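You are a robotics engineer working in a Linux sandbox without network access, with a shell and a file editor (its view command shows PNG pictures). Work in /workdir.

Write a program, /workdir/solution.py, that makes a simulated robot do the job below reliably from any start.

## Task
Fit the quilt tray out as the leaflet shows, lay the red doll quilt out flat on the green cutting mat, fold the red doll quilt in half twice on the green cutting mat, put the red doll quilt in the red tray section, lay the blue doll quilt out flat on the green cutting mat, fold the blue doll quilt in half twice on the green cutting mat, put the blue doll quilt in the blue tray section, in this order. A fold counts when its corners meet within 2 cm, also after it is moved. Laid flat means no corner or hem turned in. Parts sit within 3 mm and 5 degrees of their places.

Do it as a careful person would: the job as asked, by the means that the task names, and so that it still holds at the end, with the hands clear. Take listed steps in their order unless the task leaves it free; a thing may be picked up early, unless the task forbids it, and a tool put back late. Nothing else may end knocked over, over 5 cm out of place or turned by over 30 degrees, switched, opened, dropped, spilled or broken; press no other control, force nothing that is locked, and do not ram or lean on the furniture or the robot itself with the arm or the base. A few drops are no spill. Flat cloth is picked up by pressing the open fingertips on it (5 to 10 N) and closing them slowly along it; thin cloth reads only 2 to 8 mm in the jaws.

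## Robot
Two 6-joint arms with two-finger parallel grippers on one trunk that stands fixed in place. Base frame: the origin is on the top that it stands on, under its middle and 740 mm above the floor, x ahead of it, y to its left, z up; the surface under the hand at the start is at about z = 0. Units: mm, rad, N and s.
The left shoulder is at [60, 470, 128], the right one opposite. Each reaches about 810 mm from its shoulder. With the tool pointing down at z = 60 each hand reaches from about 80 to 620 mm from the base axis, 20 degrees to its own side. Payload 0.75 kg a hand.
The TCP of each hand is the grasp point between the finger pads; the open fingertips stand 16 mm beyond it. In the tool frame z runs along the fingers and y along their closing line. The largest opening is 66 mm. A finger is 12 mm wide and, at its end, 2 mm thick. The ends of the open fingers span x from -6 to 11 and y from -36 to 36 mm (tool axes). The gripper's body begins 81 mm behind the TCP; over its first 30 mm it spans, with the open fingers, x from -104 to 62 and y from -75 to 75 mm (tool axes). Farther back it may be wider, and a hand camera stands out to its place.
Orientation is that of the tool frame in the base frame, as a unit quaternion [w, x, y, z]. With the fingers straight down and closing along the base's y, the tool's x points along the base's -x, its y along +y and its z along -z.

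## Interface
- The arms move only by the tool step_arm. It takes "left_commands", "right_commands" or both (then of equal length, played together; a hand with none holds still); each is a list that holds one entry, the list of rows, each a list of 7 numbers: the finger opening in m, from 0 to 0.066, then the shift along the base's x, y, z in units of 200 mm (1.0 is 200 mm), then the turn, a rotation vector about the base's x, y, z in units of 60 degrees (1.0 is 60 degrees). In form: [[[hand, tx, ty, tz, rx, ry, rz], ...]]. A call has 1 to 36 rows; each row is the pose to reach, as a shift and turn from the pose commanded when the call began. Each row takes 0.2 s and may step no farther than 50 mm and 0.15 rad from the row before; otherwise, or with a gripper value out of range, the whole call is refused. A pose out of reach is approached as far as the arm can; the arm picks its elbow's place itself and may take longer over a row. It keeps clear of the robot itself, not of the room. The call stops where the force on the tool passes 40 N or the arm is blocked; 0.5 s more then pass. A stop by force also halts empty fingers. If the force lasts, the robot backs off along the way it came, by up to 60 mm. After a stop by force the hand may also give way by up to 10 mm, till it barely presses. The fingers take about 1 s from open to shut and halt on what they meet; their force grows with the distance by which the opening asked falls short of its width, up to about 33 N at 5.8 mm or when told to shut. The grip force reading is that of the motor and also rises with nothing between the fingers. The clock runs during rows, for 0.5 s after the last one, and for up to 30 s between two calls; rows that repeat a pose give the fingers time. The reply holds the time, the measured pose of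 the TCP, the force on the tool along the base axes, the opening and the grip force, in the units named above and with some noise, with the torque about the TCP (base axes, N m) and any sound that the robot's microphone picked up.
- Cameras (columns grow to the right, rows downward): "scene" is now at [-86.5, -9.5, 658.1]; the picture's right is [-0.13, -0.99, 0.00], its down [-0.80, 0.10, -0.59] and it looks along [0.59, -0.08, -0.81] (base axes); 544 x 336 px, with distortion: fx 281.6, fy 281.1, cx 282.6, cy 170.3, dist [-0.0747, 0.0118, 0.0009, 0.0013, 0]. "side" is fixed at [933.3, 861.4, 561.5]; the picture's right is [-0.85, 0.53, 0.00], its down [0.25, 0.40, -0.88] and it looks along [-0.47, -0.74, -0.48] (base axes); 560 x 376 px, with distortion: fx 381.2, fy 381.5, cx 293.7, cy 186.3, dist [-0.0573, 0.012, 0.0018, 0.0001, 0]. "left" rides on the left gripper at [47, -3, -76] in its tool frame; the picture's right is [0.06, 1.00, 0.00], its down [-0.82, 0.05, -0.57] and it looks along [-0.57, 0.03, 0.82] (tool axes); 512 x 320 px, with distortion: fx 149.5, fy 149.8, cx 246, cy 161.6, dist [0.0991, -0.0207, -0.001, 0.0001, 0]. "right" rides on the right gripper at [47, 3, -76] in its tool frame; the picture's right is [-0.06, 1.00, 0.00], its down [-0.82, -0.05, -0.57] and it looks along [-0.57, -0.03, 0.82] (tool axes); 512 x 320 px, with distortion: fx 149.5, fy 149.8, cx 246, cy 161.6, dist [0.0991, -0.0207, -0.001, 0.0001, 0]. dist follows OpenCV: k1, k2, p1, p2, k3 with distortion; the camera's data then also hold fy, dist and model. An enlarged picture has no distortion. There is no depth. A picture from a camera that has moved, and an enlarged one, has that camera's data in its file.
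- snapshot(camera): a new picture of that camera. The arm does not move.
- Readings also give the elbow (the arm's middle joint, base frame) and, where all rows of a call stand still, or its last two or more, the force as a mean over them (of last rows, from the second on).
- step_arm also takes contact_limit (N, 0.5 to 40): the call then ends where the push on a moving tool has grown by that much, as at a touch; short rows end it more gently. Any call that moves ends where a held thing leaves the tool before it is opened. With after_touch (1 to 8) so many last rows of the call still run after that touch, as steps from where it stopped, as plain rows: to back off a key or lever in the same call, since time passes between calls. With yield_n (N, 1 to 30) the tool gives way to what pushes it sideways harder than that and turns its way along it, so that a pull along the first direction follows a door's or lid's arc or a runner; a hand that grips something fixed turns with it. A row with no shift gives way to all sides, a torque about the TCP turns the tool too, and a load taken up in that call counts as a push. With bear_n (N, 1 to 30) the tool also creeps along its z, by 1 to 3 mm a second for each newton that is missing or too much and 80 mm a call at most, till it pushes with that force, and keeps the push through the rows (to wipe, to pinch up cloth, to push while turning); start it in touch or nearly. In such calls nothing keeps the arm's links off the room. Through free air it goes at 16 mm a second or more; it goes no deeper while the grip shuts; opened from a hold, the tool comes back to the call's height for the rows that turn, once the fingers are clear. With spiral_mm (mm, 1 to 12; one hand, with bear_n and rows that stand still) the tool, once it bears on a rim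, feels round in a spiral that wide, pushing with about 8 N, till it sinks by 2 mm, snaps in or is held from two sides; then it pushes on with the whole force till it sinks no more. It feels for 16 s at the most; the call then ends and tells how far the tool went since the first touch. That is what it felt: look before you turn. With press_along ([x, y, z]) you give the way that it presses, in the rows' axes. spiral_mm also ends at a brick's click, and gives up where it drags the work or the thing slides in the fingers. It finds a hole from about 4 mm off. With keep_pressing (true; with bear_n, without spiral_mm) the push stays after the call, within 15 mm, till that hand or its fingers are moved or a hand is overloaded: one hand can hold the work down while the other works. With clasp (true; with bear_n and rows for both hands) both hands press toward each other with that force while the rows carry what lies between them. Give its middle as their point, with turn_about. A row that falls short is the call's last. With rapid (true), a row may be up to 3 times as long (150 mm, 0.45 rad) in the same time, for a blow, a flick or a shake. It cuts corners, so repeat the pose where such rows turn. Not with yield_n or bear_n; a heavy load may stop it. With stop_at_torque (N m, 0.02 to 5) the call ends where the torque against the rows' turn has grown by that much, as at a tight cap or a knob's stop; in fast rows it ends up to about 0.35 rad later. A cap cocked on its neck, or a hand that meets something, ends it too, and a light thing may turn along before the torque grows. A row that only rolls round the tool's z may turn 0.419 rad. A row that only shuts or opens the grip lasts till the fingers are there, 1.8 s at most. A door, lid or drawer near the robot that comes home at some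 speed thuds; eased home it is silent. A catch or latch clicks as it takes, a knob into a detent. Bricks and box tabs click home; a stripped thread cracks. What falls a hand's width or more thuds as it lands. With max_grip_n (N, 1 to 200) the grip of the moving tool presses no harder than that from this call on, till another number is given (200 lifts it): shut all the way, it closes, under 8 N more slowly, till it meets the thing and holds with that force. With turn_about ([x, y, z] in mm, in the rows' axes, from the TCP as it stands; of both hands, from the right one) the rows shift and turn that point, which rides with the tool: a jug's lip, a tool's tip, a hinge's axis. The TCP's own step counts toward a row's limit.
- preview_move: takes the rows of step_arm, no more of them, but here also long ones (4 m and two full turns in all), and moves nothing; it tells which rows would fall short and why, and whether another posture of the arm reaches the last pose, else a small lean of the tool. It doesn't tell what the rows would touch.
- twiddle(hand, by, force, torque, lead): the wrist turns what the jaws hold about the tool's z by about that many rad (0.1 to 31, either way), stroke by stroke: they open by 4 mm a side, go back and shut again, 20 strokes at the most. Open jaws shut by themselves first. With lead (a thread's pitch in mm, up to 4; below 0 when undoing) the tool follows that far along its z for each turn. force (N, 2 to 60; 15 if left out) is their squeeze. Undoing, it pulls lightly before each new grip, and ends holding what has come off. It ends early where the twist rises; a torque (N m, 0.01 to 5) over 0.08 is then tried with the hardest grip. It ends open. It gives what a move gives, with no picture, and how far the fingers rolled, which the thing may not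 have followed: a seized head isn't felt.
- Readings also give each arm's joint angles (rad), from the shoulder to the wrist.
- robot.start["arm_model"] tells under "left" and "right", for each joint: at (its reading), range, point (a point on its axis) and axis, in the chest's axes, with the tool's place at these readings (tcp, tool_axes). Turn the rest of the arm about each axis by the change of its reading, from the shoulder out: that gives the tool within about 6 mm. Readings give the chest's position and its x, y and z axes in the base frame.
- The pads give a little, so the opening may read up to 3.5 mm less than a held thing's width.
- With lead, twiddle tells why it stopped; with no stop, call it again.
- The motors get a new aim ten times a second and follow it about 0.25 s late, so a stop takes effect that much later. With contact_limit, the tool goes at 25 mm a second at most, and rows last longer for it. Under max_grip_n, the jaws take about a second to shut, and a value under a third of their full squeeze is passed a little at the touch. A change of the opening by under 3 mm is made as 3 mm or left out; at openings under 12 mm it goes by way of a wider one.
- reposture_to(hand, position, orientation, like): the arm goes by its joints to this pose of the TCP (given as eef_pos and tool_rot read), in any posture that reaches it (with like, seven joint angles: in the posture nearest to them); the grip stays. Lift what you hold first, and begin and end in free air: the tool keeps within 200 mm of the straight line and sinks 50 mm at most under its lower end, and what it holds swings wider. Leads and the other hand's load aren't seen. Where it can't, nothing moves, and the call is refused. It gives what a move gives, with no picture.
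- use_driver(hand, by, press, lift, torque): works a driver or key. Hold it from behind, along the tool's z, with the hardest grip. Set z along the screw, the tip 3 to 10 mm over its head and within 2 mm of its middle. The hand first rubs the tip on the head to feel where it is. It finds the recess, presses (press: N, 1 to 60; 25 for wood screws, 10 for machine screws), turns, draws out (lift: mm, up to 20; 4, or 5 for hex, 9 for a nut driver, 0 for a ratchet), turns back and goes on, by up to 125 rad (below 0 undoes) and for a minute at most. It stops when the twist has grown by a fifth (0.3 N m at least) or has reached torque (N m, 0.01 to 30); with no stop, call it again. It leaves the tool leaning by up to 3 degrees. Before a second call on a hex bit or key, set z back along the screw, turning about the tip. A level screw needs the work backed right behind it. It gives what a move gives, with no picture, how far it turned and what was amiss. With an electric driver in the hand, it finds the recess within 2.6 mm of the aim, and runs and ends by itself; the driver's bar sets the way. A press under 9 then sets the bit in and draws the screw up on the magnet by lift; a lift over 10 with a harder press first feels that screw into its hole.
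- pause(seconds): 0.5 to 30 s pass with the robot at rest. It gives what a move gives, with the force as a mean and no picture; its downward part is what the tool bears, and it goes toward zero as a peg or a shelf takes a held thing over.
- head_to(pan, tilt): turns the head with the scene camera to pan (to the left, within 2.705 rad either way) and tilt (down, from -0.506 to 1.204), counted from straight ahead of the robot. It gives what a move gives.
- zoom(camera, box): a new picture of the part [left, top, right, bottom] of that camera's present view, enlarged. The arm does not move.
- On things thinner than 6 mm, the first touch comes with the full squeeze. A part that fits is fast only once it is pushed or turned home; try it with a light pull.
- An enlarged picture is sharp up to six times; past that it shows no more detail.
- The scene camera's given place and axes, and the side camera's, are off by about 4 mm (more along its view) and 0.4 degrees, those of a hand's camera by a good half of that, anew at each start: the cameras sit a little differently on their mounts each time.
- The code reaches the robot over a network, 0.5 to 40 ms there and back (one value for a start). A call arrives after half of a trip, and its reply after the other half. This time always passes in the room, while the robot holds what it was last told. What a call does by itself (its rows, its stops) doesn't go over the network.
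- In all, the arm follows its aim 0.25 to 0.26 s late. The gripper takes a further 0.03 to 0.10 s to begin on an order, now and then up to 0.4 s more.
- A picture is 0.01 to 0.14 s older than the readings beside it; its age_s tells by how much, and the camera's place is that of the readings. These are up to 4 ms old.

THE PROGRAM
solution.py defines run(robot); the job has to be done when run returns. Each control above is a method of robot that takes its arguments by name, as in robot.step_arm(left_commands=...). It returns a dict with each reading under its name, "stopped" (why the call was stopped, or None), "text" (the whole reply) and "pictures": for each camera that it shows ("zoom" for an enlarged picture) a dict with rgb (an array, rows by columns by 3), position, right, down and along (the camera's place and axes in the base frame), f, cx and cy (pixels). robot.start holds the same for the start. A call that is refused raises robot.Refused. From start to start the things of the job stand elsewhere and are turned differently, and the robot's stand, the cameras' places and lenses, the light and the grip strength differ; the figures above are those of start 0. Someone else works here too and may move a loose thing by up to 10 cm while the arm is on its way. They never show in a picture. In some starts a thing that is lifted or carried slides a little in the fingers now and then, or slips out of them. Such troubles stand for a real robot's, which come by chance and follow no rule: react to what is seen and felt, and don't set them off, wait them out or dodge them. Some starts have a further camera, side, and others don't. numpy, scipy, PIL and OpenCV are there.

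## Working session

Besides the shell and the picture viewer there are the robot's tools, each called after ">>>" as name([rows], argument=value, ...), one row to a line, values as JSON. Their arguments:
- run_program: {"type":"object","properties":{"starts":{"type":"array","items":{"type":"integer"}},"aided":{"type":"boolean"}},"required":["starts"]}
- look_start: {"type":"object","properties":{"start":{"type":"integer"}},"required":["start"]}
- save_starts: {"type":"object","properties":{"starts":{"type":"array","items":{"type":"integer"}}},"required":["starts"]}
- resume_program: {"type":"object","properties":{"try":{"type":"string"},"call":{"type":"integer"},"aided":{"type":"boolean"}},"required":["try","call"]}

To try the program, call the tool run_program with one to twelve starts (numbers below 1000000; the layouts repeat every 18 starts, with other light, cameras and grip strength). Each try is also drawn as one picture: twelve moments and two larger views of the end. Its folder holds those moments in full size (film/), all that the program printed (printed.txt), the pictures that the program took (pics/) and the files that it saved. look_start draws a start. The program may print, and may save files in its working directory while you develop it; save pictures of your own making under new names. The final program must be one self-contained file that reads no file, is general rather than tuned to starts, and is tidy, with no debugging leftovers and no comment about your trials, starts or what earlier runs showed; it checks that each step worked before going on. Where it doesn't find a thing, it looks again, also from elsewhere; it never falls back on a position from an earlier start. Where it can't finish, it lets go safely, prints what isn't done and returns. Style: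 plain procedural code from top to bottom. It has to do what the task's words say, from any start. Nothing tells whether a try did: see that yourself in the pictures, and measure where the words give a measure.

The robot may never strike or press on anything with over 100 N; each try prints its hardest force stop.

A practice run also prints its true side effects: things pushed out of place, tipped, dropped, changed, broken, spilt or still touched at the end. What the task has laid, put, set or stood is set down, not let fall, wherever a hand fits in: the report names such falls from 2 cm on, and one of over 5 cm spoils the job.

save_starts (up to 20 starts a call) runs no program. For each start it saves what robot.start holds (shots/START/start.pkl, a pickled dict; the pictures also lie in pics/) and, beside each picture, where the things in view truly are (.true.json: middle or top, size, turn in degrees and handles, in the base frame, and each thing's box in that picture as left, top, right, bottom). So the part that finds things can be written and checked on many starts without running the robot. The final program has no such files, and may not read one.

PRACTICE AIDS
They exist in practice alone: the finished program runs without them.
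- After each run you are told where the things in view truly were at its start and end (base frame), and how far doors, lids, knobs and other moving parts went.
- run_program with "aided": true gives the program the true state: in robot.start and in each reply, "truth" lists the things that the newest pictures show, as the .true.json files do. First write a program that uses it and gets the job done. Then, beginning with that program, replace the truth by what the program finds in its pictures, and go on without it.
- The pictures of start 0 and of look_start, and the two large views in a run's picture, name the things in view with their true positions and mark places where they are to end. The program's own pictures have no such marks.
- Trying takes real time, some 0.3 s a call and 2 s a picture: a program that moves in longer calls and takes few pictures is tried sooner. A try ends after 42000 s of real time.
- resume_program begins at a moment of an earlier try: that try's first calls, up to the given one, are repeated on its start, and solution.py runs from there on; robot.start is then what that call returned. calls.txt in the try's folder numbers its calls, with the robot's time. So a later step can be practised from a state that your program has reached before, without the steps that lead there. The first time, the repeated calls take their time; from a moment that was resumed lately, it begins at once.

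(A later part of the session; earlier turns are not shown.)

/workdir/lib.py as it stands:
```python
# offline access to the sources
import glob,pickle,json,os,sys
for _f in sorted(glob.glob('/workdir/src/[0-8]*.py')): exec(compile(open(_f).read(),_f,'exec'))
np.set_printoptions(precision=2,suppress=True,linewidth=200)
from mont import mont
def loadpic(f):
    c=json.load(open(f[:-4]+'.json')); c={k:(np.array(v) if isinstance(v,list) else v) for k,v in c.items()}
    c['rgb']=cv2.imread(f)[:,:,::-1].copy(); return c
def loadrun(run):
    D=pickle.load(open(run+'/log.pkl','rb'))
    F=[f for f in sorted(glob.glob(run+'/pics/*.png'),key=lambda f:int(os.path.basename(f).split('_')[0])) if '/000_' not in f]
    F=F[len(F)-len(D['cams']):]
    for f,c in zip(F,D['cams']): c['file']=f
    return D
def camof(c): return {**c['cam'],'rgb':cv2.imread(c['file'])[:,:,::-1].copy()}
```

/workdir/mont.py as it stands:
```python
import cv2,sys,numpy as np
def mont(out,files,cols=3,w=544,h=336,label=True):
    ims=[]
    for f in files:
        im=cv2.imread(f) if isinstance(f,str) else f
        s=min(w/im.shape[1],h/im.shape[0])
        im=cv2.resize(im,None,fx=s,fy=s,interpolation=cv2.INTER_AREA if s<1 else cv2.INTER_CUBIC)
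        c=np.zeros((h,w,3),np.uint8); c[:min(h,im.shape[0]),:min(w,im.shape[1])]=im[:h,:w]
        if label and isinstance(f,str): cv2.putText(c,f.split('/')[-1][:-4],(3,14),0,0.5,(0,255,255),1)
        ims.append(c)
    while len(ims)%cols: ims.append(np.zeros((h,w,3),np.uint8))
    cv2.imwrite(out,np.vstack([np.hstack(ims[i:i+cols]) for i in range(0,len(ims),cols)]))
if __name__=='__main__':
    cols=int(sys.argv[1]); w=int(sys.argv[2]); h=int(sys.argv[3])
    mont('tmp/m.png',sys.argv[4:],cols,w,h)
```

```bash
cd /workdir; cat exp/i3.py; cat exp/f5.py; cat build.sh; ls runs/049_start33; sed -n 1,130p runs/049_start33/log.txt | cut -c1-230
```

```text
def trial(kind,bite,press,rise=0.):
    C=peek('red','before',None,220); c=state['c']; o=[int(np.argmin(np.linalg.norm(C[:,:2]-c[j],axis=1))) for j in range(4)]; c=state['c']=C[o,:2]
    away,leftward=axes_of(c); far=dict(zip(HANDS,c[[2,1]])); grasps={}; opening=min(66.,bite+12)
    for h in HANDS:
        side_in=-SIDE[h]*leftward
        if kind=='hem': inward=-away; tip=far[h]+bite*inward+22*side_in; yaw=bearing(side_in)
        if kind=='side': inward=side_in; tip=far[h]+bite*inward-24*away; yaw=bearing(away)
        if kind=='diag': inward=unit(side_in-away); tip=far[h]+bite*inward; yaw=bearing(unit(side_in+away)); opening=min(66.,bite-8)
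        grasps[h]=np.r_[tip,0,yaw,0,0],inward
    state['opening'].update({h:opening for h in HANDS}); starts={h:biting(*g,opening,rise) for h,g in grasps.items()}
    press_on(starts,press,check=False); state['landed']={h:where(h)-starts[h] for h in HANDS}
    close_on(grasps,opening,rise)
    D=peek('red','%s %d shut'%(kind,bite),None,220); side(square_around(np.r_[far['left'],0],70,10))
    L=lambda d:[round(float(x)) for x in (d[:2]@away,d[:2]@leftward)]
    s='RESULT %s b%d p%d'%(kind,bite,press)+' gaps %s'%[gap(h) for h in HANDS]+' tipmoved %s'%[L(where(h)-grasps[h][0]-state['landed'][h]) for h in HANDS]+' shut(nl,nr,fl,fr) %s'%[L((D-C)[o[j]]) for j in (3,0,2,1)]
    now={h:where(h) for h in HANDS}
    move({h:[raised(now[h],40),raised(now[h],8)] for h in HANDS},step=12); s+=' held %s'%[gap(h) for h in HANDS]
    ws=np.linspace(0,opening,8); commands={}
    for h in HANDS:
        rows=rows_along(h,[where(h)-np.r_[grasps[h][1]*w/2,0,0,0,0] for w in ws]); commands[h+'_commands']=[[[w/1000,*r[1:]] for w,r in zip(ws[1:],rows)]]; state['opening'][h]=opening
    call('step_arm',**commands); move({h:raised(where(h),70) for h in HANDS},step=15)
    E=peek('red','after',None,220); log(s+' back %s'%[L((E-C)[o[j]]) for j in (3,0,2,1)])
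def main():
    restore(); state['colour']='red'
    state['c']=four_corners(quilt_outline('red'))
    for t in (('hem',48,5),('hem',40,5),('diag',62,5),('side',48,5),('hem',53,5),('diag',50,5),('hem',48,5),('diag',72,5)): trial(*t)
run=guarded(main)
_fs=fold_and_stow
def fold_and_stow(colour):
    v=variant(4)+(colour=='blue')*3+state.setdefault('attempt',0); state['attempt']+=4
    PAGE['bite']=(28.,21.)[v%2]; PAGE['press']=(7.,4.)[v//2%2]
    return _fs(colour)
run=guarded(do_job)
#!/bin/bash
# build.sh expN  -> dev build ; build.sh expN r -> resume build ; build.sh -> final build
cd /workdir
if [ -z "$1" ]; then cat src/*.py > solution.py; elif [ -z "$2" ]; then cat src/*.py exp/dev.py exp/devc.py exp/$1.py > solution.py; else cat src/*.py exp/dev.py exp/resume_state.py exp/devc.py exp/$1.py > solution.py; fi
python3 -c "import ast;ast.parse(open('solution.py').read())" && wc -l solution.py
calls.txt
film
film.png
log.pkl
log.txt
pics
printed.txt
solution.py
[1 2s]   move left (250.0 490.0 200.0 | 0.0 0.0 0.0) err (1.4 -0.5 3.3 | -0.2 0.3 -0.3) F [4.8, -0.3, 1.5] gap 65.9 
[1 2s]   move right (250.0 -490.0 200.0 | 0.0 0.0 0.0) err (-3.8 1.7 0.1 | 0.1 -0.1 0.2) F [3.8, -0.6, 3.2] gap 65.9 
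[2 2s]   pic 0 scene
[3 2s]   pic 1 scene
[4 5s]   move left (320.4 70.5 150.0 | -28.6 0.0 -0.0) err (0.3 3.0 -7.7 | 0.2 0.3 1.0) F [-4.3, 8.4, -2.8] gap 65.9 
[5 5s]   pic 2 left
[6 8s]   move left (230.4 80.5 120.0 | 22.9 0.0 -0.0) err (-1.5 0.9 -3.2 | -0.2 0.4 1.4) F [4.6, -9.2, 0.2] gap 65.9 
[7 8s]   pic 3 left
[8 11s]   move left (260.4 -9.5 110.0 | -17.2 7.7 -18.5) err (-1.0 -0.7 3.0 | 0.5 -0.9 -0.3) F [-2.3, 7.9, 0.3] gap 65.9 
[9 11s]   pic 4 left
[10 14s]   move left (400.4 60.5 110.0 | -85.9 0.0 -0.0) err (0.4 -0.0 -0.0 | -0.0 -1.9 0.0) F [-9.5, 10.6, -2.2] gap 65.9 
[11 14s]   pic 5 left
[12 17s]   move left (420.4 40.5 120.0 | -45.8 11.0 -13.2) err (-1.2 0.3 -9.3 | -0.4 -0.0 1.7) F [9.8, -11.5, 1.3] gap 65.9 
[13 17s]   pic 6 left
[14 20s]   move left (250.4 50.5 150.0 | -74.5 0.0 -0.0) err (-2.9 -3.0 5.2 | 0.1 -0.6 -0.3) F [3.3, -9.5, -1.0] gap 65.9 
[15 20s]   pic 7 left
[16 23s]   move left (250.0 490.0 200.0 | 0.0 0.0 0.0) err (4.7 0.1 11.3 | -0.3 1.5 0.6) F [-1.9, -0.4, -4.9] gap 65.9 
[17 26s]   move right (320.4 -169.5 150.0 | 28.6 0.0 0.0) err (4.4 -2.1 -4.2 | -0.0 0.1 -0.7) F [-5.1, -5.5, -2.5] gap 65.9 
[18 26s]   pic 8 right
[19 29s]   move right (230.4 -179.5 120.0 | -22.9 0.0 0.0) err (-1.5 -2.1 0.9 | 0.1 0.3 -0.8) F [5.0, 6.1, 0.1] gap 65.9 
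[20 29s]   pic 9 right
[21 32s]   move right (260.4 -89.5 110.0 | 17.2 9.3 17.7) err (1.1 0.6 1.0 | -0.0 -0.7 0.1) F [-3.3, -4.3, 0.8] gap 65.9 
[22 32s]   pic 10 right
[23 36s]   move right (400.4 -159.5 110.0 | 85.9 0.0 0.0) err (0.6 -0.7 -1.1 | -0.2 -1.5 0.2) F [-6.5, -4.5, -2.1] gap 65.9 
[24 36s]   pic 11 right
[25 38s]   move right (420.4 -139.5 120.0 | 45.8 12.7 11.6) err (-1.5 0.7 -5.8 | -0.1 -0.2 -1.3) F [8.0, 6.0, -0.3] gap 65.9 
[26 38s]   pic 12 right
[27 41s]   move right (250.4 -149.5 150.0 | 74.5 0.0 0.0) err (-0.1 -1.2 4.9 | -0.1 -0.6 0.5) F [5.6, 6.7, -0.1] gap 65.9 
[28 41s]   pic 13 right
[29 44s]   move right (250.0 -490.0 200.0 | 0.0 0.0 0.0) err (2.8 1.0 7.8 | 0.2 1.3 -0.6) F [-2.4, 0.2, -3.5] gap 65.9 
[30 44s]   pic 14 scene
[30 44s]     fit r229 1 q 0.16 [380.4 -49.5 -0.4 | yaw 0.1 tilt -0.1 -0.0] moved (-0.0 -0.0 -0.4 | -0.0 0.1 0.1)
[31 44s]   pic 15 scene
[32 44s]   pic 16 scene
[32 44s]     fit r229 1 q 0.85 [380.7 -416.1 0.1 | yaw 0.6 tilt 0.1 0.0] moved (-0.6 -0.6 0.1 | 0.0 -0.1 0.6)
[32 44s] fit_part ... divider
[32 44s] find_part ... divider
[33 44s]   pic 17 scene
[33 44s]     fit r97 1 q 0.71 [300.7 -244.9 7.4 | yaw 6.3 tilt 0.1 -0.1] moved (0.2 -1.0 -0.6 | -0.1 -0.1 -0.6)
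[33 44s] find_part -> [300.7 -244.9 7.4 | yaw 6.3 tilt 0.1 -0.1]
[33 44s] take ... divider
[34 53s]   move right (300.7 -244.9 77.4 | 6.3 0.0 0.0) err (-2.0 3.9 -3.9 | -0.2 -0.1 -0.1) F [0.7, 0.0, 3.1] gap 30.0 
[35 53s]   pic 18 right
[35 53s]     fit r97 1 q 0.88 [301.2 -245.1 7.6 | yaw 6.2 tilt 0.3 -0.5] moved (0.5 -0.3 0.1 | -0.3 -0.2 -0.1)
[37 59s]   settle right 2 calls (301.2 -245.1 71.6 | 6.2 0.0 0.0) err (0.1 -0.4 -1.3 | 0.2 -0.0 0.0)
[38 61s]   move right (301.2 -245.1 27.6 | 6.2 0.0 0.0) err (-1.6 -0.1 2.6 | -0.5 -0.0 -0.2) F [1.8, -0.4, 3.3] gap 30.0 
[39 62s]   hold right {} (299.3 -245.8 28.5 | 5.7 0.0 -0.1) F [2.0, 2.3, 5.1] gap 11.0 25.1 
[39 62s] take -> [-2.0 0.0 20.9 | yaw 180.0 tilt -0.2 0.0]
[39 62s] line_up ... divider
[40 66s]   move right (340.7 -418.4 85.0 | 90.6 0.1 -0.2) err (0.3 2.2 -0.7 | 0.5 -2.4 0.7) F [1.2, 0.7, 2.5] gap 11.0 
[41 66s]   pic 19 scene
[41 66s]     fit r229 1 q 0.73 [380.7 -416.1 0.1 | yaw 0.6 tilt 0.1 0.0] moved (-0.1 -0.0 0.0 | 0.0 -0.0 -0.0)
[42 66s]   pic 20 right
[42 66s]     fit r229 1 q 0.45 [382.9 -417.7 0.4 | yaw 0.5 tilt 0.0 0.0] moved (2.2 -1.6 0.3 | -0.0 0.1 -0.1)
[43 66s]   pic 21 scene
[44 66s]   pic 22 right
[44 66s]     fit r97 2 q 0.62 [339.8 -415.1 60.6 | yaw 91.2 tilt 0.1 2.2] moved (-1.0 0.3 -2.8 | -0.1 0.7 0.1)
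[45 68s]   move right (381.0 -417.2 81.8 | 90.4 -0.0 0.5) err (2.3 -0.3 1.2 | -0.0 0.4 -0.0) F [-4.6, 0.1, -0.5] gap 11.0 
[48 76s]   settle right 4 calls (381.0 -417.2 81.8 | 90.4 -0.0 0.5) err (-0.3 1.5 -0.6 | -0.0 -0.1 0.2)
[49 76s]   pic 23 scene
[49 76s]     fit r229 1 q 0.75 [380.8 -416.0 0.2 | yaw 0.6 tilt 0.2 0.0] moved (0.1 0.0 0.1 | 0.0 -0.1 -0.0)
[50 76s]   pic 24 right
[50 76s]     fit r229 1 q 0.35 [381.8 -417.0 0.5 | yaw 0.6 tilt 0.2 -0.1] moved (1.1 -1.0 0.4 | -0.1 -0.1 -0.0)
[51 76s]   pic 25 scene
[52 76s]   pic 26 right
[52 76s]     fit r97 2 q 0.66 [380.4 -414.6 57.8 | yaw 90.6 tilt 0.2 0.0] moved (-0.1 -0.0 0.3 | 0.0 -0.0 0.0)
[55 84s]   settle right 3 calls (381.0 -417.2 81.6 | 90.4 0.0 0.4) err (0.9 1.6 0.9 | 0.0 0.4 0.0)
[56 84s]   pic 27 scene
[56 84s]     fit r229 1 q 0.75 [380.8 -416.1 0.2 | yaw 0.6 tilt 0.2 0.0] moved (0.0 0.0 0.1 | 0.0 -0.1 -0.0)
[57 84s]   pic 28 right
[57 84s]     fit r229 1 q 0.38 [381.7 -417.4 0.3 | yaw 0.5 tilt 0.2 -0.1] moved (1.0 -1.3 0.2 | -0.1 -0.1 -0.1)
[58 84s]   pic 29 scene
[59 84s]   pic 30 right
[59 84s]     fit r97 2 q 0.69 [381.7 -414.3 58.9 | yaw 90.4 tilt 0.0 -0.5] moved (0.1 0.1 -0.1 | -0.0 0.0 -0.2)
[62 93s]   settle right 3 calls (381.2 -417.3 81.7 | 90.6 -0.0 0.5) err (0.6 -0.3 1.0 | -0.0 0.1 0.2)
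[63 93s]   pic 31 scene
[63 93s]     fit r229 1 q 0.76 [380.8 -416.1 0.2 | yaw 0.6 tilt 0.2 0.0] moved (0.1 0.0 0.0 | 0.0 -0.1 0.0)
[64 93s]   pic 32 right
[64 93s]     fit r229 1 q 0.39 [381.6 -417.1 0.6 | yaw 0.5 tilt 0.2 -0.1] moved (0.9 -1.1 0.5 | -0.1 -0.1 -0.1)
[65 93s]   pic 33 scene
[66 93s]   pic 34 right
[66 93s]     fit r97 2 q 0.66 [381.6 -416.0 59.4 | yaw 90.5 tilt 0.1 -0.3] moved (0.2 -0.2 0.4 | -0.0 0.1 -0.1)
[69 101s]   settle right 3 calls (381.0 -417.6 81.3 | 90.6 -0.1 0.5) err (0.6 -0.0 -0.4 | -0.1 -0.1 -0.1)
[70 101s]   pic 35 scene
[70 101s]     fit r229 1 q 0.75 [380.8 -416.0 0.2 | yaw 0.6 tilt 0.2 0.0] moved (0.0 0.0 0.1 | 0.0 -0.1 0.0)
[71 101s]   pic 36 right
[71 101s]     fit r229 1 q 0.36 [381.8 -417.4 0.5 | yaw 0.6 tilt 0.2 -0.1] moved (1.1 -1.4 0.4 | -0.1 -0.1 -0.0)
[72 101s]   pic 37 scene
[73 101s]   pic 38 right
[73 101s]     fit r97 2 q 0.69 [381.2 -416.4 57.5 | yaw 90.4 tilt -0.0 -0.1] moved (-0.3 0.1 -0.2 | -0.0 -0.1 -0.1)
[73 101s] line_up -> [-1.0 0.3 23.5 | yaw -179.9 tilt 0.5 0.2]
[73 101s] push_home ... divider
[74 105s]   move right (381.1 -417.3 27.6 | 90.7 -0.1 0.5) err (1.1 -2.2 20.6 | 0.1 0.3 -0.2) F [-1.3, -1.1, 2.4] gap 11.0 stopped in row 16 (right hand): the force on the tool changed by as much as was asked; the
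[75 107s]   move right (381.1 -417.3 27.6 | 90.7 -0.1 0.5) err (1.2 -2.2 20.7 | -0.0 0.3 -0.0) F [-3.6, -0.4, 0.9] gap 11.0 stopped in row 3 (right hand): the force on the tool changed by as much as was asked; the 
[76 108s]   move right (381.1 -417.3 27.6 | 90.7 -0.1 0.5) err (1.3 -2.2 20.6 | -0.0 0.3 -0.0) F [0.0, 0.6, 3.0] gap 11.0 stopped in row 4 (right hand): the force on the tool changed by as much as was asked; the 
[79 116s]   settle right 3 calls (379.4 -417.3 54.2 | 90.7 -0.1 0.5) err (0.6 -1.2 0.8 | 0.1 0.2 -0.2)
[80 118s]   move right (379.4 -417.3 27.6 | 90.7 -0.1 0.5) err (0.1 -0.5 19.5 | 0.4 0.4 -0.3) F [0.3, -1.5, 1.6] gap 11.0 stopped in row 6 (right hand): the force on the tool changed by as much as was asked; the 
[81 119s]   move right (379.4 -417.3 27.6 | 90.7 -0.1 0.5) err (0.6 -1.5 18.5 | 0.3 0.3 -0.2) F [0.5, 0.2, -2.1] gap 11.0 stopped in row 4 (right hand): the force on the tool changed by as much as was asked; the 
[82 120s]   move right (379.4 -417.3 27.6 | 90.7 -0.1 0.5) err (1.6 -1.1 18.5 | -0.2 0.5 -0.1) F [-0.9, 0.1, -1.5] gap 11.0 stopped in row 4 (right hand): the force on the tool changed by as much as was asked; the 
[85 128s]   settle right 3 calls (382.8 -417.2 52.0 | 90.7 -0.1 0.5) err (0.2 -1.3 0.9 | 0.1 0.2 0.1)
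[86 130s]   move right (382.8 -417.2 27.6 | 90.7 -0.1 0.5) err (0.6 0.5 18.8 | -0.1 0.2 0.0) F [1.7, 0.0, -2.4] gap 11.0 stopped in row 5 (right hand): the force on the tool changed by as much as was asked; the 
[87 131s]   move right (382.8 -417.2 27.6 | 90.7 -0.1 0.5) err (0.0 0.7 18.9 | 0.2 0.0 -0.2) F [1.7, 0.2, -1.9] gap 11.0 stopped in row 4 (right hand): the force on the tool changed by as much as was asked; the 
[88 133s]   move right (382.8 -417.2 27.6 | 90.7 -0.1 0.5) err (-0.0 0.8 19.0 | 0.1 0.0 0.0) F [-1.0, -1.9, -0.6] gap 11.0 stopped in row 4 (right hand): the force on the tool changed by as much as was asked; the 
[91 141s]   settle right 3 calls (377.7 -417.3 52.6 | 90.7 -0.1 0.5) err (1.5 -2.2 1.1 | 0.5 0.2 0.0)
[92 142s]   move right (377.7 -417.3 27.6 | 90.7 -0.1 0.5) err (-0.3 -2.1 19.5 | 0.8 -0.0 -0.2) F [-1.6, -0.4, -1.3] gap 11.0 stopped in row 5 (right hand): the force on the tool changed by as much as was asked; the 
[93 144s]   move right (377.7 -417.3 27.6 | 90.7 -0.1 0.5) err (-0.4 -1.9 19.2 | 0.9 -0.1 -0.3) F [0.3, -0.4, 2.3] gap 11.0 stopped in row 4 (right hand): the force on the tool changed by as much as was asked; the 
[94 145s]   move right (377.7 -417.3 27.6 | 90.7 -0.1 0.5) err (1.1 -1.8 19.3 | 0.6 0.3 -0.2) F [-0.9, 0.1, -1.0] gap 11.0 stopped in row 4 (right hand): the force on the tool changed by as much as was asked; the 
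[97 153s]   settle right 3 calls (384.5 -417.2 52.8 | 90.7 -0.1 0.5) err (-0.2 -1.4 0.2 | 0.3 0.2 -0.2)
[98 155s]   move right (384.5 -417.2 27.6 | 90.7 -0.1 0.5) err (0.3 0.8 19.0 | -0.1 0.1 -0.1) F [1.2, -0.1, -2.3] gap 11.0 stopped in row 6 (right hand): the force on the tool changed by as much as was asked; the 
[99 156s]   move right (384.5 -417.2 27.6 | 90.7 -0.1 0.5) err (-0.2 0.8 19.0 | 0.0 -0.2 -0.2) F [0.4, 0.9, -2.3] gap 11.0 stopped in row 4 (right hand): the force on the tool changed by as much as was asked; the 
[100 157s]   move right (384.5 -417.2 27.6 | 90.7 -0.1 0.5) err (-0.9 0.7 19.1 | 0.3 -0.1 -0.3) F [-0.2, 1.7, -3.1] gap 11.0 stopped in row 3 (right hand): the force on the tool changed by as much as was asked; the 
[100 157s] push_home -> False
[101 160s]   move right (340.8 -145.7 41.5 | 91.0 -0.2 0.4) err (1.9 -3.2 2.3 | -0.7 0.3 -0.5) F [1.2, 1.3, 4.0] gap 11.0 
[102 162s]   move right (340.8 -145.7 21.5 | 91.0 -0.2 0.4) err (-0.0 -1.5 9.3 | -0.5 0.0 -0.3) F [-1.3, -1.2, 0.3] gap 11.0 stopped in row 8 (right hand): the force on the tool changed by as much as was asked; the 
[103 164s]   hold right {} (340.3 -148.0 30.7 | 90.7 -0.3 -0.2) F [-0.2, 0.5, -0.3] gap 34.0 0.1 
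[104 165s]   move right (340.3 -148.0 104.0 | 90.7 -0.3 -0.2) err (4.7 3.5 3.6 | -0.5 0.3 0.5) F [1.1, 0.6, -4.6] gap 34.0 
[104 165s] take ... divider
[105 166s]   move right (340.4 -144.5 70.0 | 90.9 0.0 0.0) err (-1.8 -3.5 1.2 | 0.2 0.1 0.0) F [1.6, 0.0, 3.4] gap 30.0 
[106 166s]   pic 39 right
[106 166s]     fit r97 1 q 0.64 [340.3 -143.6 0.3 | yaw 91.2 tilt -0.1 0.3] moved (0.9 0.1 0.3 | 0.3 0.1 0.3)
[108 172s]   settle right 2 calls (340.3 -143.6 64.3 | 91.2 0.0 0.0) err (0.6 -0.9 0.3 | 0.1 0.1 0.1)
[109 174s]   move right (340.3 -143.6 20.3 | 91.2 -0.0 0.0) err (-1.7 -0.0 1.3 | -0.2 -0.1 -0.2) F [0.8, 0.4, 3.3] gap 30.0 
[110 176s]   hold right {} (337.6 -143.5 20.4 | 91.0 -0.3 -0.1) F [-0.6, 0.0, 5.4] gap 11.0 24.8 
[110 176s] take -> [0.1 -0.0 20.0 | yaw 180.0 tilt -0.0 0.0]
[110 176s] line_up ... divider
[111 179s]   move right (340.7 -416.4 84.1 | 90.6 0.1 0.0) err (0.7 5.5 5.8 | 0.4 0.2 0.8) F [1.2, -0.4, 2.4] gap 11.0 
[112 179s]   pic 40 scene
[112 179s]     fit r229 1 q 0.77 [382.4 -419.3 0.1 | yaw 0.9 tilt 0.1 0.0] moved (1.7 -3.2 -0.0 | 0.0 0.0 0.3)
[113 179s]   pic 41 right
[113 179s]     fit r229 1 q 0.10 [381.4 -415.9 1.3 | yaw 0.6 tilt 0.1 0.0] moved (0.7 0.2 1.2 | 0.0 -0.1 -0.0)
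```

```bash
cd /workdir; for d in runs/049_start* runs/038_start*; do echo "== $d"; awk '/push_home \.\.\./{p=1; printf "  %s %s:", $5,$6; next} /push_home ->/{p=0; print " ->",$5} p&&/move right/{match($0,/err \([^|]*/); printf " %s)", substr($0,RSTART+4,RLENGTH-5)}' $d/log.txt | cut -c1-260; done
```

```text
== runs/049_start33
  divider : (1.1 -2.2 20.6) (1.2 -2.2 20.7) (1.3 -2.2 20.6) (0.1 -0.5 19.5) (0.6 -1.5 18.5) (1.6 -1.1 18.5) (0.6 0.5 18.8) (0.0 0.7 18.9) (-0.0 0.8 19.0) (-0.3 -2.1 19.5) (-0.4 -1.9 19.2) (1.1 -1.8 19.3) (0.3 0.8 19.0) (-0.2 0.8 19.0) (-0.9 0.7 19.1) -> False
  divider : (1.8 2.1 18.4) (1.8 1.8 18.4) (2.4 1.4 18.2) (-0.7 1.1 19.1) (0.9 1.0 19.1) (0.7 0.9 19.1) (0.0 1.1 18.3) (-0.3 1.0 18.2) (-0.3 1.1 18.2) (-0.2 0.4 18.7) (0.8 0.5 18.7) (0.9 0.4 18.6) (-0.4 0.3 18.2) (-1.2 0.5 18.3) (-1.3 0.4 18.3) -> False
  divider : (1.8 -1.9 22.4) (1.7 -1.9 22.3) (1.7 -1.9 22.3) (0.4 0.3 20.9) (1.7 0.2 20.1) (1.8 0.2 20.0) (-0.5 0.3 20.2) (-0.5 0.3 20.1) (-0.6 0.3 20.1) (-0.4 0.9 20.6) (0.2 1.5 20.3) (0.3 1.6 20.3) (-0.8 0.5 20.4) (-0.8 0.4 20.4) (-0.6 0.3 20.3) -> False
== runs/049_start34
  divider : (-0.6 -0.9 2.5) -> True
  cedar block: (-0.1 -0.2 2.9) -> True
  cedar block: (1.2 -0.8 13.5) (-0.8 0.8 14.2) (2.2 0.9 12.4) (1.0 0.7 12.8) (0.3 0.8 4.9) -> True
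  lavender block: (0.1 0.3 1.2) -> True
== runs/049_start35
  divider : (-0.4 -0.6 2.2) -> True
  cedar block: (-0.1 -0.6 1.9) -> True
  cedar block: (-0.5 -0.9 2.7) -> True
  lavender block: (-0.5 -0.8 3.7) -> True
== runs/049_start36
  divider : (0.3 -1.8 1.5) -> True
  cedar block: (-0.3 -0.9 2.3) -> True
  cedar block: (-0.1 1.3 2.9) -> True
  lavender block: (-0.6 -0.4 3.8) -> True
== runs/049_start37
  divider : (-0.5 -1.6 1.9) -> True
  cedar block: (-1.4 -0.6 3.1) -> True
  cedar block: (-1.0 1.1 3.8) -> True
  lavender block: (0.3 -1.9 1.5) -> True
== runs/049_start38
  divider : (0.4 -1.7 1.3) -> True
  cedar block: (-0.6 -0.2 2.6) -> True
  cedar block: (-0.5 0.4 1.5) -> True
  lavender block: (-0.7 0.3 3.0) -> True
== runs/049_start39
  divider : (0.2 -1.6 0.7) -> True
  cedar block: (-0.3 0.1 3.8) -> True
  cedar block: (-0.8 0.8 3.7) -> True
  lavender block: (-0.2 0.3 15.3) (0.2 -0.1 6.4) (0.2 -0.1 6.3) (-0.2 0.2 5.6) (-0.7 0.7 -2.0) -> True
  lavender block: (0.1 0.1 2.9) -> True
== runs/049_start40
  divider : (0.1 -0.5 7.0) (-0.2 -1.0 5.0) (0.8 -0.8 5.1) (-1.0 0.6 1.5) -> True
  cedar block: (-0.9 -0.1 3.6) -> True
  cedar block: (0.0 -0.9 2.9) -> True
  lavender block: (-0.8 0.7 12.5) (-1.2 -1.0 9.8) (0.7 -0.7 5.9) (0.8 -0.5 3.0) -> True
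== runs/049_start41
  divider : (0.2 -1.5 1.9) -> True
  cedar block: (-0.3 -1.2 13.3) (-1.4 -0.0 14.2) (0.6 0.4 11.9) (-0.8 0.7 11.0) (-0.4 1.1 10.4) (0.4 1.6 10.4) (-1.4 -0.4 1.9) (-2.3 -2.0 11.2) -> False
  cedar block: (0.2 -0.9 2.2) -> True
  cedar block: (-0.4 -0.5 1.8) -> True
  lavender block: (-0.1 -1.1 12.6) (-0.1 -1.4 0.7) -> True
== runs/049_start42
  divider : (0.5 -1.0 2.2) -> True
  cedar block: (-1.0 0.0 3.0) -> True
  cedar block: (-0.3 -1.1 1.5) -> True
  lavender block: (-1.2 -0.2 2.3) -> True
== runs/049_start43
  divider : (-0.2 0.3 1.4) -> True
  cedar block: (-0.8 -0.2 2.3) -> True
  cedar block: (0.5 1.2 14.2) (1.4 1.4 19.6) (1.2 1.6 19.7) (0.9 1.7 19.6) (0.0 -0.4 8.4) (-0.5 -0.4 8.6) (0.3 -0.1 8.4) (-1.1 -1.1 8.0) (-0.3 -1.3 8.1) (0.0 -1.2 7.9) (-1.0 -0.9 8.9) (-1.0 -0.8 9.0) (-0.2 -0.9 9.1) -> False
  cedar block: (-0.4 -2.0 15.3) (-1.4 -0.9 11.0) (-3.6 3.0 3.1) -> True
  lavender block: (0.4 -1.2 2.3) -> True
== runs/049_start44
  divider : (1.1 -1.6 1.5) -> True
  cedar block: (-0.7 -0.0 3.9) -> True
  cedar block: (-0.9 -0.1 3.2) -> True
  lavender block: (-1.5 -2.4 14.9) (-0.8 -1.8 11.9) (-0.8 0.5 6.9) (-0.2 0.6 6.4) (-0.5 0.5 6.4) (1.0 2.8 10.7) (0.9 2.1 11.1) (-0.4 1.9 2.2) (-4.0 2.2 12.4) -> False
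  lavender block: (-0.1 -0.9 2.4) -> True
== runs/038_start0
  divider : (0.2 -0.6 1.2) -> True
  cedar block: (0.3 -0.3 16.0) (3.6 -0.9 7.3) -> False
  cedar block: (-0.1 0.1 15.4) (4.8 -7.7 5.8) -> False
  cedar block: (0.2 -0.1 15.6) (3.2 -5.2 6.6) -> False
  cedar block: (-0.8 0.4 17.1) (4.3 -3.5 15.4) -> False
  cedar block: (-1.3 -0.9 14.4) -> True
== runs/038_start1
  divider : (-0.5 -0.7 1.8) -> True
  cedar block: (0.2 -0.6 2.8) -> True
  cedar block: (-1.0 0.0 3.2) -> True
  lavender block: (-0.6 -0.4 3.5) -> True
== runs/038_start3
  divider : (-0.5 -1.1 1.9) -> True
  cedar block: (0.2 -0.4 2.1) -> True
  cedar block: (-0.5 -0.1 13.1) -> True
  lavender block: (-0.0 0.3 2.4) -> True
== runs/038_start4
  divider : (-0.2 -1.1 1.2) -> True
  cedar block: (-0.3 -0.6 3.4) -> True
  cedar block: (-0.6 0.9 2.4) -> True
  lavender block: (-0.7 0.7 1.1) -> True
== runs/038_start5
  divider : (0.3 0.0 1.7) -> True
  cedar block: (1.1 -1.0 2.9) -> True
  cedar block: (0.1 -0.0 1.5) -> True
  lavender block: (-1.1 -0.4 1.4) -> True
== runs/038_start6
  divider : (0.3 -1.0 2.1) -> True
  cedar block: (-1.3 -0.6 3.7) -> True
  cedar block: (-0.0 -0.6 3.6) -> True
  lavender block: (-0.4 0.4 22.6) (3.6 3.6 9.0) -> False
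  lavender block: (1.8 0.5 21.4) (4.0 3.5 9.8) -> False
  lavender block: (-0.9 0.3 22.1) (-0.5 1.5 15.8) -> False
  lavender block: (-1.4 0.3 10.3) -> True
== runs/038_start7
  divider : (0.1 -1.2 0.8) -> True
  cedar block: (-0.2 -1.7 2.1) -> True
  cedar block: (0.0 -0.4 1.6) -> True
  lavender block: (-0.2 -0.2 2.6) -> True
== runs/038_start8
  divider : (-0.1 -1.0 1.6) -> True
  cedar block: (-1.0 -0.5 4.0) -> True
  cedar block: (-1.7 -0.2 13.3) -> True
  lavender block: (-0.1 -0.2 13.7) (1.7 0.8 7.1) -> False
  lavender block: (-0.1 0.2 8.1) (-0.2 -0.1 6.0) -> False
  lavender block: (1.4 -1.5 6.7) (1.9 -0.2 5.3) -> False
  lavender block: (0.2 -1.0 5.7) -> True
```

```bash
cd /workdir; sed -n 130,330p runs/049_start33/log.txt | grep -v "pic \|fit r229" | cut -c1-170 | head -90; cat show.py; ls runs/049_start33/film runs/049_start33/pics | head -100 | tr '\n' ' '
```

```text
[115 179s]     fit r97 2 q 0.32 [341.5 -412.4 70.0 | yaw 91.0 tilt -2.0 -0.1] moved (-1.8 0.0 0.2 | 0.2 2.8 -0.0)
[115 179s]     fit r97 2 q 0.25 [341.0 -418.0 71.1 | yaw 91.1 tilt -1.2 -0.5] moved (-1.3 0.7 1.3 | -0.2 2.1 0.1)
[115 179s]     fit r97 2 q 0.27 [340.7 -405.7 71.0 | yaw 91.1 tilt -0.9 -0.6] moved (-1.0 0.7 1.0 | -0.3 1.8 0.0)
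[115 179s]     fit r97 2 q 0.36 [342.1 -413.1 69.0 | yaw 91.0 tilt -2.6 -0.2] moved (-2.5 -0.5 4.2 | 0.2 3.5 -0.0)
[115 179s]     fit r97 2 q 0.15 [341.1 -417.4 68.2 | yaw 90.9 tilt -0.1 -0.4] moved (-0.8 0.6 3.4 | -0.1 1.0 -0.1)
[115 179s]     fit r97 2 q 0.25 [341.5 -406.3 69.2 | yaw 91.0 tilt -1.9 -0.4] moved (-1.7 -0.1 4.2 | -0.1 2.8 -0.0)
[115 179s]     fit r97 2 q 0.12 [340.9 -408.3 61.4 | yaw 90.9 tilt 1.9 -0.4] moved (2.3 0.6 1.4 | -0.1 -1.0 -0.2)
[115 179s]     fit r97 2 q 0.11 [341.0 -416.1 61.9 | yaw 90.8 tilt 2.3 -0.5] moved (0.5 0.6 2.1 | -0.2 -1.5 -0.2)
[115 179s]     fit r97 2 q 0.10 [340.5 -403.1 62.0 | yaw 90.9 tilt 2.2 -0.6] moved (1.4 0.9 2.0 | -0.2 -1.3 -0.1)
[115 179s]     fit r97 2 q 0.14 [340.8 -411.0 71.8 | yaw 91.1 tilt 5.0 -0.5] moved (-0.1 0.7 1.9 | -0.1 1.6 0.0)
[115 179s]     fit r97 2 q 0.14 [341.5 -417.2 71.1 | yaw 91.4 tilt 5.9 -0.4] moved (-0.4 0.1 1.3 | -0.1 0.7 0.3)
[115 179s]     fit r97 2 q 0.13 [341.8 -406.1 69.7 | yaw 91.0 tilt 5.8 -0.2] moved (-1.4 -0.4 -0.1 | 0.1 0.8 -0.1)
[115 179s]     fit r97 2 q 0.10 [340.7 -410.9 66.0 | yaw 91.0 tilt 5.3 -0.4] moved (-0.1 0.9 1.2 | -0.1 1.3 -0.1)
[115 179s]     fit r97 2 q 0.13 [341.8 -417.8 64.4 | yaw 91.5 tilt 5.1 -0.4] moved (-1.2 -0.1 -0.3 | 0.0 1.4 0.5)
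[115 179s]     fit r97 2 q 0.12 [341.2 -406.5 65.6 | yaw 91.0 tilt 4.8 -0.3] moved (-1.8 0.2 0.9 | 0.0 1.8 -0.1)
[115 179s]     fit r97 2 q 0.13 [340.9 -410.2 61.2 | yaw 91.0 tilt 6.5 -0.4] moved (0.5 0.6 1.3 | -0.1 0.1 -0.1)
[115 179s]     fit r97 2 q 0.16 [341.7 -415.7 59.9 | yaw 91.3 tilt 7.1 -0.3] moved (0.8 -0.1 -0.0 | 0.0 -0.6 0.2)
[115 179s]     fit r97 2 q 0.14 [341.1 -404.7 61.2 | yaw 91.0 tilt 6.4 -0.4] moved (-0.0 0.3 1.3 | -0.1 0.2 -0.1)
[115 179s]     fit r97 2 q 0.27 [341.4 -409.2 72.0 | yaw 91.0 tilt -4.4 -0.5] moved (1.3 0.1 2.2 | -0.1 -0.5 0.0)
[115 179s]     fit r97 2 q 0.57 [342.4 -415.3 72.4 | yaw 90.7 tilt -5.8 -0.5] moved (1.1 -0.8 2.7 | -0.1 0.9 -0.2)
[116 181s]   move right (379.9 -413.4 76.1 | 90.8 -0.2 6.7) err (4.9 -1.2 -3.5 | -0.1 0.3 -0.0) F [-5.6, 0.3, -1.7] gap 11.0 
[119 190s]   settle right 4 calls (379.9 -413.4 76.1 | 90.8 -0.2 6.7) err (-1.3 0.2 -1.2 | -0.1 -0.4 -0.0)
[123 190s]     fit r97 2 q 0.62 [379.2 -417.2 57.7 | yaw 90.3 tilt -0.4 0.4] moved (-1.2 0.1 0.9 | 0.1 0.4 -0.3)
[125 195s]   settle right 2 calls (380.0 -412.3 75.2 | 91.1 -0.1 7.1) err (0.4 -0.3 0.2 | -0.2 0.1 -0.0)
[129 195s]     fit r97 2 q 0.61 [380.3 -416.5 59.8 | yaw 90.0 tilt -0.6 -0.2] moved (-0.1 0.8 1.5 | -0.1 0.6 -0.4)
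[132 204s]   settle right 3 calls (380.8 -412.3 73.8 | 91.5 -0.2 7.6) err (-0.5 1.1 0.7 | -0.2 0.2 -0.0)
[136 204s]     fit r97 2 q 0.66 [380.0 -414.8 58.6 | yaw 90.3 tilt 0.0 -0.3] moved (0.2 0.3 -0.3 | -0.0 -0.0 -0.1)
[139 212s]   settle right 3 calls (381.1 -412.5 74.1 | 91.5 -0.3 7.6) err (0.9 0.2 1.0 | -0.0 0.4 -0.2)
[143 212s]     fit r97 2 q 0.68 [381.5 -415.5 54.7 | yaw 90.7 tilt 0.1 -0.5] moved (0.5 0.3 -4.4 | 0.0 -0.3 0.2)
[146 221s]   settle right 3 calls (381.3 -412.8 78.5 | 91.3 -0.2 7.3) err (0.2 -1.5 1.3 | -0.1 0.0 0.1)
[146 221s] line_up -> [5.8 0.7 19.8 | yaw -179.2 tilt 7.3 0.2]
[146 221s] push_home ... divider
[147 225s]   move right (381.3 -412.8 24.5 | 91.3 -0.2 7.3) err (1.8 2.1 18.4 | 0.5 0.4 0.2) F [1.5, -1.3, 2.8] gap 11.0 stopped in row 18 (right hand): the force on the 
[148 226s]   move right (381.3 -412.8 24.5 | 91.3 -0.2 7.3) err (1.8 1.8 18.4 | 0.3 0.5 0.2) F [-1.5, 0.3, -2.0] gap 11.0 stopped in row 4 (right hand): the force on the 
[149 228s]   move right (381.3 -412.8 24.5 | 91.3 -0.2 7.3) err (2.4 1.4 18.2 | 0.0 0.7 0.1) F [0.4, 0.5, -2.1] gap 11.0 stopped in row 4 (right hand): the force on the t
[152 236s]   settle right 3 calls (379.6 -412.8 48.7 | 91.3 -0.2 7.3) err (0.1 0.5 0.7 | 0.4 -0.1 0.0)
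[153 237s]   move right (379.6 -412.8 24.5 | 91.3 -0.2 7.3) err (-0.7 1.1 19.1 | 0.6 -0.2 0.2) F [-0.1, 0.0, 2.9] gap 11.2 stopped in row 5 (right hand): the force on the
[154 239s]   move right (379.6 -412.8 24.5 | 91.3 -0.2 7.3) err (0.9 1.0 19.1 | 0.7 0.3 0.1) F [-0.2, -1.1, 0.1] gap 11.0 stopped in row 4 (right hand): the force on the 
[155 240s]   move right (379.6 -412.8 24.5 | 91.3 -0.2 7.3) err (0.7 0.9 19.1 | 0.7 0.3 0.1) F [0.1, 1.0, -1.3] gap 11.0 stopped in row 3 (right hand): the force on the t
[158 248s]   settle right 3 calls (383.0 -412.8 49.5 | 91.3 -0.2 7.3) err (-0.1 -0.1 0.7 | 0.2 -0.1 0.0)
[159 250s]   move right (383.0 -412.8 24.5 | 91.3 -0.2 7.3) err (0.0 1.1 18.3 | 0.3 -0.0 0.2) F [-0.7, -0.3, 0.0] gap 11.0 stopped in row 6 (right hand): the force on the
[160 251s]   move right (383.0 -412.8 24.5 | 91.3 -0.2 7.3) err (-0.3 1.0 18.2 | 0.3 -0.1 0.1) F [0.0, -0.8, 0.5] gap 11.0 stopped in row 4 (right hand): the force on the
[161 252s]   move right (383.0 -412.8 24.5 | 91.3 -0.2 7.3) err (-0.3 1.1 18.2 | 0.2 -0.0 0.2) F [-0.3, 0.4, 1.9] gap 11.0 stopped in row 3 (right hand): the force on the
[164 260s]   settle right 3 calls (377.9 -412.9 48.7 | 91.3 -0.2 7.3) err (-0.6 -0.8 0.0 | 0.1 -0.1 0.1)
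[165 262s]   move right (377.9 -412.9 24.5 | 91.3 -0.2 7.3) err (-0.2 0.4 18.7 | 0.2 -0.1 -0.0) F [-1.0, -0.9, 2.5] gap 11.2 stopped in row 5 (right hand): the force on t
[166 263s]   move right (377.9 -412.9 24.5 | 91.3 -0.2 7.3) err (0.8 0.5 18.7 | 0.2 0.2 -0.1) F [0.5, -0.4, 0.5] gap 11.0 stopped in row 5 (right hand): the force on the 
[167 264s]   move right (377.9 -412.9 24.5 | 91.3 -0.2 7.3) err (0.9 0.4 18.6 | 0.1 0.2 -0.1) F [1.7, -0.3, -0.5] gap 11.0 stopped in row 4 (right hand): the force on the
[170 272s]   settle right 3 calls (384.7 -412.8 49.1 | 91.3 -0.2 7.3) err (-0.1 -1.0 0.4 | 0.3 -0.1 0.0)
[171 274s]   move right (384.7 -412.8 24.5 | 91.3 -0.2 7.3) err (-0.4 0.3 18.2 | 0.3 -0.0 0.2) F [1.5, 0.7, -1.5] gap 11.0 stopped in row 6 (right hand): the force on the
[172 275s]   move right (384.7 -412.8 24.5 | 91.3 -0.2 7.3) err (-1.2 0.5 18.3 | 0.3 -0.1 0.1) F [1.3, -0.5, -2.0] gap 11.0 stopped in row 4 (right hand): the force on th
[173 277s]   move right (384.7 -412.8 24.5 | 91.3 -0.2 7.3) err (-1.3 0.4 18.3 | 0.3 -0.2 0.0) F [-0.8, -0.1, 1.9] gap 11.0 stopped in row 3 (right hand): the force on th
[173 277s] push_home -> False
[174 280s]   move right (341.0 -141.2 38.4 | 91.7 -0.3 7.3) err (3.6 -0.4 4.9 | -0.8 0.5 -0.8) F [0.6, 0.9, 4.1] gap 11.0 
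[175 282s]   move right (341.0 -141.2 18.4 | 91.7 -0.3 7.3) err (-0.3 -3.8 6.8 | -0.5 0.4 -0.5) F [-2.9, -2.1, -1.1] gap 11.0 stopped in row 8 (right hand): the force on 
[176 283s]   hold right {} (338.6 -146.4 25.2 | 91.3 -0.7 6.4) F [-3.2, -3.0, -0.6] gap 34.0 0.0 
[177 285s]   move right (338.6 -146.4 104.0 | 91.3 -0.7 6.4) err (5.3 4.6 5.1 | -0.5 0.6 0.5) F [0.9, 1.8, -4.3] gap 34.0 
[177 285s] take ... divider
[178 286s]   move right (340.4 -144.5 70.0 | 90.9 0.0 0.0) err (0.6 0.8 3.9 | 0.3 0.2 0.1) F [0.8, 0.1, 3.7] gap 30.0 
[179 286s]     fit r97 1 q 0.67 [340.4 -146.0 -0.6 | yaw 91.8 tilt -0.2 -0.1] moved (-1.5 0.0 -0.6 | -0.1 0.2 0.9)
[181 292s]   settle right 2 calls (340.4 -146.0 63.4 | 91.8 0.0 0.0) err (0.0 -0.0 -0.8 | 0.0 -0.0 -0.2)
[182 294s]   move right (340.4 -146.0 19.4 | 91.8 -0.0 0.0) err (0.5 -0.6 -0.1 | 0.2 -0.2 -0.1) F [-0.6, 0.1, 2.8] gap 30.0 
[183 295s]   hold right {} (340.6 -146.2 19.2 | 92.1 -0.3 0.0) F [-0.4, 0.0, 4.6] gap 11.0 25.0 
[183 295s] take -> [-0.3 0.0 19.8 | yaw 180.0 tilt 0.2 0.0]
[183 295s] line_up ... divider
[184 298s]   move right (340.7 -416.9 83.8 | 90.6 0.1 0.2) err (-1.9 4.1 6.5 | -0.4 0.3 0.9) F [1.5, 0.0, 2.5] gap 11.0 
[190 298s]     fit r97 2 q 0.24 [338.4 -415.4 74.1 | yaw 90.3 tilt -1.8 -0.7] moved (-3.2 0.6 3.6 | -0.3 2.7 0.1)
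[190 298s]     fit r97 2 q 0.24 [338.3 -418.3 73.4 | yaw 89.9 tilt -1.3 -0.6] moved (-0.2 0.7 2.9 | -0.2 2.2 -0.3)
[190 298s]     fit r97 2 q 0.21 [338.2 -408.8 73.5 | yaw 90.1 tilt -1.3 -0.5] moved (-2.6 0.7 2.8 | -0.1 2.3 -0.1)
[190 298s]     fit r97 2 q 0.14 [338.2 -410.8 66.4 | yaw 90.4 tilt 2.6 -0.7] moved (1.2 0.8 0.8 | -0.3 -1.7 0.1)
[190 298s]     fit r97 2 q 0.15 [338.3 -417.7 68.8 | yaw 89.8 tilt 0.5 -0.7] moved (0.4 0.7 3.3 | -0.3 0.4 -0.4)
[190 298s]     fit r97 2 q 0.11 [338.2 -405.5 67.8 | yaw 90.3 tilt 1.3 -0.7] moved (0.6 0.7 2.1 | -0.3 -0.4 0.1)
[190 298s]     fit r97 2 q 0.06 [338.3 -411.5 61.8 | yaw 90.3 tilt 1.3 -0.5] moved (0.5 0.7 1.2 | -0.1 -0.4 0.0)
[190 298s]     fit r97 2 q 0.12 [338.1 -417.9 61.5 | yaw 89.9 tilt -0.5 -0.7] moved (0.0 0.9 1.0 | -0.3 1.4 -0.4)
[190 298s]     fit r97 2 q 0.09 [338.0 -405.8 62.2 | yaw 90.2 tilt 1.8 -0.6] moved (0.2 1.0 1.5 | -0.2 -0.9 -0.1)
[190 298s]     fit r97 2 q 0.10 [338.3 -411.8 71.9 | yaw 90.2 tilt 6.2 -0.5] moved (0.5 0.7 1.3 | -0.1 0.5 -0.0)
[190 298s]     fit r97 2 q 0.12 [338.7 -417.2 71.4 | yaw 90.2 tilt 5.7 -0.4] moved (1.0 0.3 0.8 | -0.0 0.9 -0.0)
[190 298s]     fit r97 2 q 0.10 [338.3 -405.6 71.1 | yaw 90.2 tilt 6.7 -0.5] moved (0.6 0.6 0.4 | -0.1 -0.0 -0.0)
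[190 298s]     fit r97 2 q 0.14 [338.2 -412.1 67.5 | yaw 90.2 tilt 5.2 -0.5] moved (0.2 0.8 1.9 | -0.1 1.4 -0.0)
[190 298s]     fit r97 2 q 0.16 [339.0 -417.7 66.2 | yaw 90.5 tilt 5.8 -0.4] moved (0.4 -0.0 0.7 | 0.0 0.8 0.2)
[190 298s]     fit r97 2 q 0.12 [338.3 -407.7 67.6 | yaw 90.2 tilt 4.9 -0.5] moved (-1.4 0.7 2.1 | -0.1 1.8 -0.0)
[190 298s]     fit r97 2 q 0.09 [338.5 -411.2 62.5 | yaw 90.2 tilt 6.7 -0.5] moved (1.0 0.5 1.8 | -0.1 -0.1 -0.0)
[190 298s]     fit r97 2 q 0.16 [339.2 -416.9 61.6 | yaw 90.8 tilt 8.5 -0.4] moved (1.2 -0.1 1.0 | 0.1 -1.9 0.5)
[190 298s]     fit r97 2 q 0.13 [338.6 -407.3 61.3 | yaw 90.3 tilt 6.2 -0.6] moved (-1.3 0.4 0.7 | -0.2 0.4 0.1)
[190 298s]     fit r97 2 q 0.33 [339.0 -411.7 75.0 | yaw 90.1 tilt -4.1 -0.5] moved (0.0 -0.1 4.4 | -0.0 -0.7 -0.1)
[190 298s]     fit r97 2 q 0.48 [338.4 -419.2 76.6 | yaw 89.7 tilt -5.1 -0.5] moved (-1.6 0.5 6.0 | -0.0 0.2 -0.5)
[190 298s]     fit r97 2 q 0.17 [338.5 -406.2 73.3 | yaw 89.9 tilt -6.9 -0.6] moved (-0.3 0.5 2.6 | -0.2 2.1 -0.2)
[190 298s]     fit r97 2 q 0.12 [337.9 -412.0 66.2 | yaw 90.0 tilt -4.9 -0.8] moved (-0.1 1.1 0.7 | -0.4 0.1 -0.2)
[190 298s]     fit r97 2 q 0.17 [337.9 -419.9 65.8 | yaw 90.2 tilt -5.7 -0.7] moved (-1.9 1.1 0.1 | -0.3 0.9 0.0)
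[190 298s]     fit r97 2 q 0.09 [338.0 -405.6 67.1 | yaw 90.0 tilt -4.8 -0.6] moved (0.3 0.9 1.5 | -0.2 -0.0 -0.2)
[190 298s]     fit r97 2 q 0.14 [338.0 -412.1 60.2 | yaw 90.2 tilt -4.2 -0.6] moved (-0.1 1.1 -0.4 | -0.2 -0.6 0.0)
# show.py run [names] [first last] : montage of a run's pictures, labelled by tag
import sys
from lib import *
run=sys.argv[1]; names=sys.argv[2].split(',') if len(sys.argv)>2 else None
lo,hi=(int(sys.argv[3]),int(sys.argv[4])) if len(sys.argv)>4 else (17,999)
cols=int(sys.argv[5]) if len(sys.argv)>5 else 4
D=loadrun(run); ims=[]
for k,c in enumerate(D['cams']):
    if lo<=k<=hi and (names is None or names==['all'] or c['name'] in names):
        im=cv2.imread(c['file']); cv2.putText(im,'%d %s'%(k,c['tag']),(4,22),0,0.8,(0,255,255),2); ims.append(im)
mont('tmp/m.png',ims,cols,1600//cols,int(1600//cols*0.68)); print(len(ims))
runs/049_start33/film: 00_0s.png 01_20s.png 02_44s.png 03_73s.png 04_96s.png 05_120s.png 06_162s.png 07_204s.png 08_255s.png 09_314s.png 10_409s.png 11_482s.png  runs/049_start33/pics: 000_left.json 000_left.png 000_right.json 000_right.png 000_scene.json 000_scene.png 000_side.json 000_side.png 002_scene.json 002_scene.png 003_zoom.json 003_zoom.png 005_left.json 005_left.png 008_left.json 008_left.png 010_left.json 010_left.png 013_left.json 013_left.png 015_left.json 015_left.png 018_left.json 018_left.png 022_right.json 022_right.png 024_right.json 024_right.png 027_right.json 027_right.png 029_right.json 029_right.png 032_right.json 032_right.png 034_right.json 034_right.png 037_zoom.json 037_zoom.png 038_scene.json 038_scene.png 039_zoom.json 039_zoom.png 040_zoom.json 040_zoom.png 043_zoom.json 043_zoom.png 051_zoom.json 051_zoom.png 052_right.json 052_right.png 053_zoom.json 053_zoom.png 054_zoom.json 054_zoom.png 060_zoom.json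 060_zoom.png 061_right.json 061_right.png 062_zoom.json 062_zoom.png 063_zoom.json 063_zoom.png 069_zoom.json 069_zoom.png 070_right.json 070_right.png 071_zoom.json 071_zoom.png 072_zoom.json 072_zoom.png 077_zoom.json 077_zoom.png 078_right.json 078_right.png 079_zoom.json 079_zoom.png 080_zoom.json 080_zoom.png 086_zoom.json 086_zoom.png 087_right.json 087_right.png 088_zoom.json 088_zoom.png 089_zoom.json 
```

```bash
cd /workdir; python3 - <<'E'
from lib import *
import glob
D=loadrun('runs/049_start33')
ims=[cv2.imread(f) for f in ['runs/049_start33/film/05_120s.png','runs/049_start33/film/08_255s.png']]+[cv2.imread(D['cams'][k]['file']) for k in (16,36,37,38)]
mont('tmp/m.png',ims,3,560,400)
print([ (t['name'],t.get('top'),t.get('centre')) for t in D['cams'][16]['truth']])
E
cat runs/049_start33/printed.txt | head -30
```

```text
[('oak quilt tray', None, [379.0, -417.0, 25.0]), ('tray divider', None, [299.0, -245.0, 36.0]), ('cedar block', None, [429.0, -231.0, 24.0]), ('lavender block', None, [488.0, -225.0, 24.0]), ('cedar block', None, [548.0, -218.0, 24.0]), ('red doll quilt', None, [298.0, 218.0, 20.0]), ('green cutting mat', [380.0, -50.0, 0.0], None), ('red tray section', [275.0, -418.0, 6.0], None), ('blue doll quilt', None, [548.0, 211.0, 22.0]), ('blue tray section', [483.0, -417.0, 6.0], None), ('fittings holder', None, [384.0, -236.0, 10.0])]
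ke(part, find_part(part) if frame is None else frame)
                      ~~~~~~~~~^^^^^^
  File "solution.py", line 1748, in g
    r=fn(*a,**kw)
  File "solution.py", line 877, in find_part
    raise Unfinished(f"the {part['name']} was not found")
<run_path>.Unfinished: the divider was not found

wall 1500 sim 482
```

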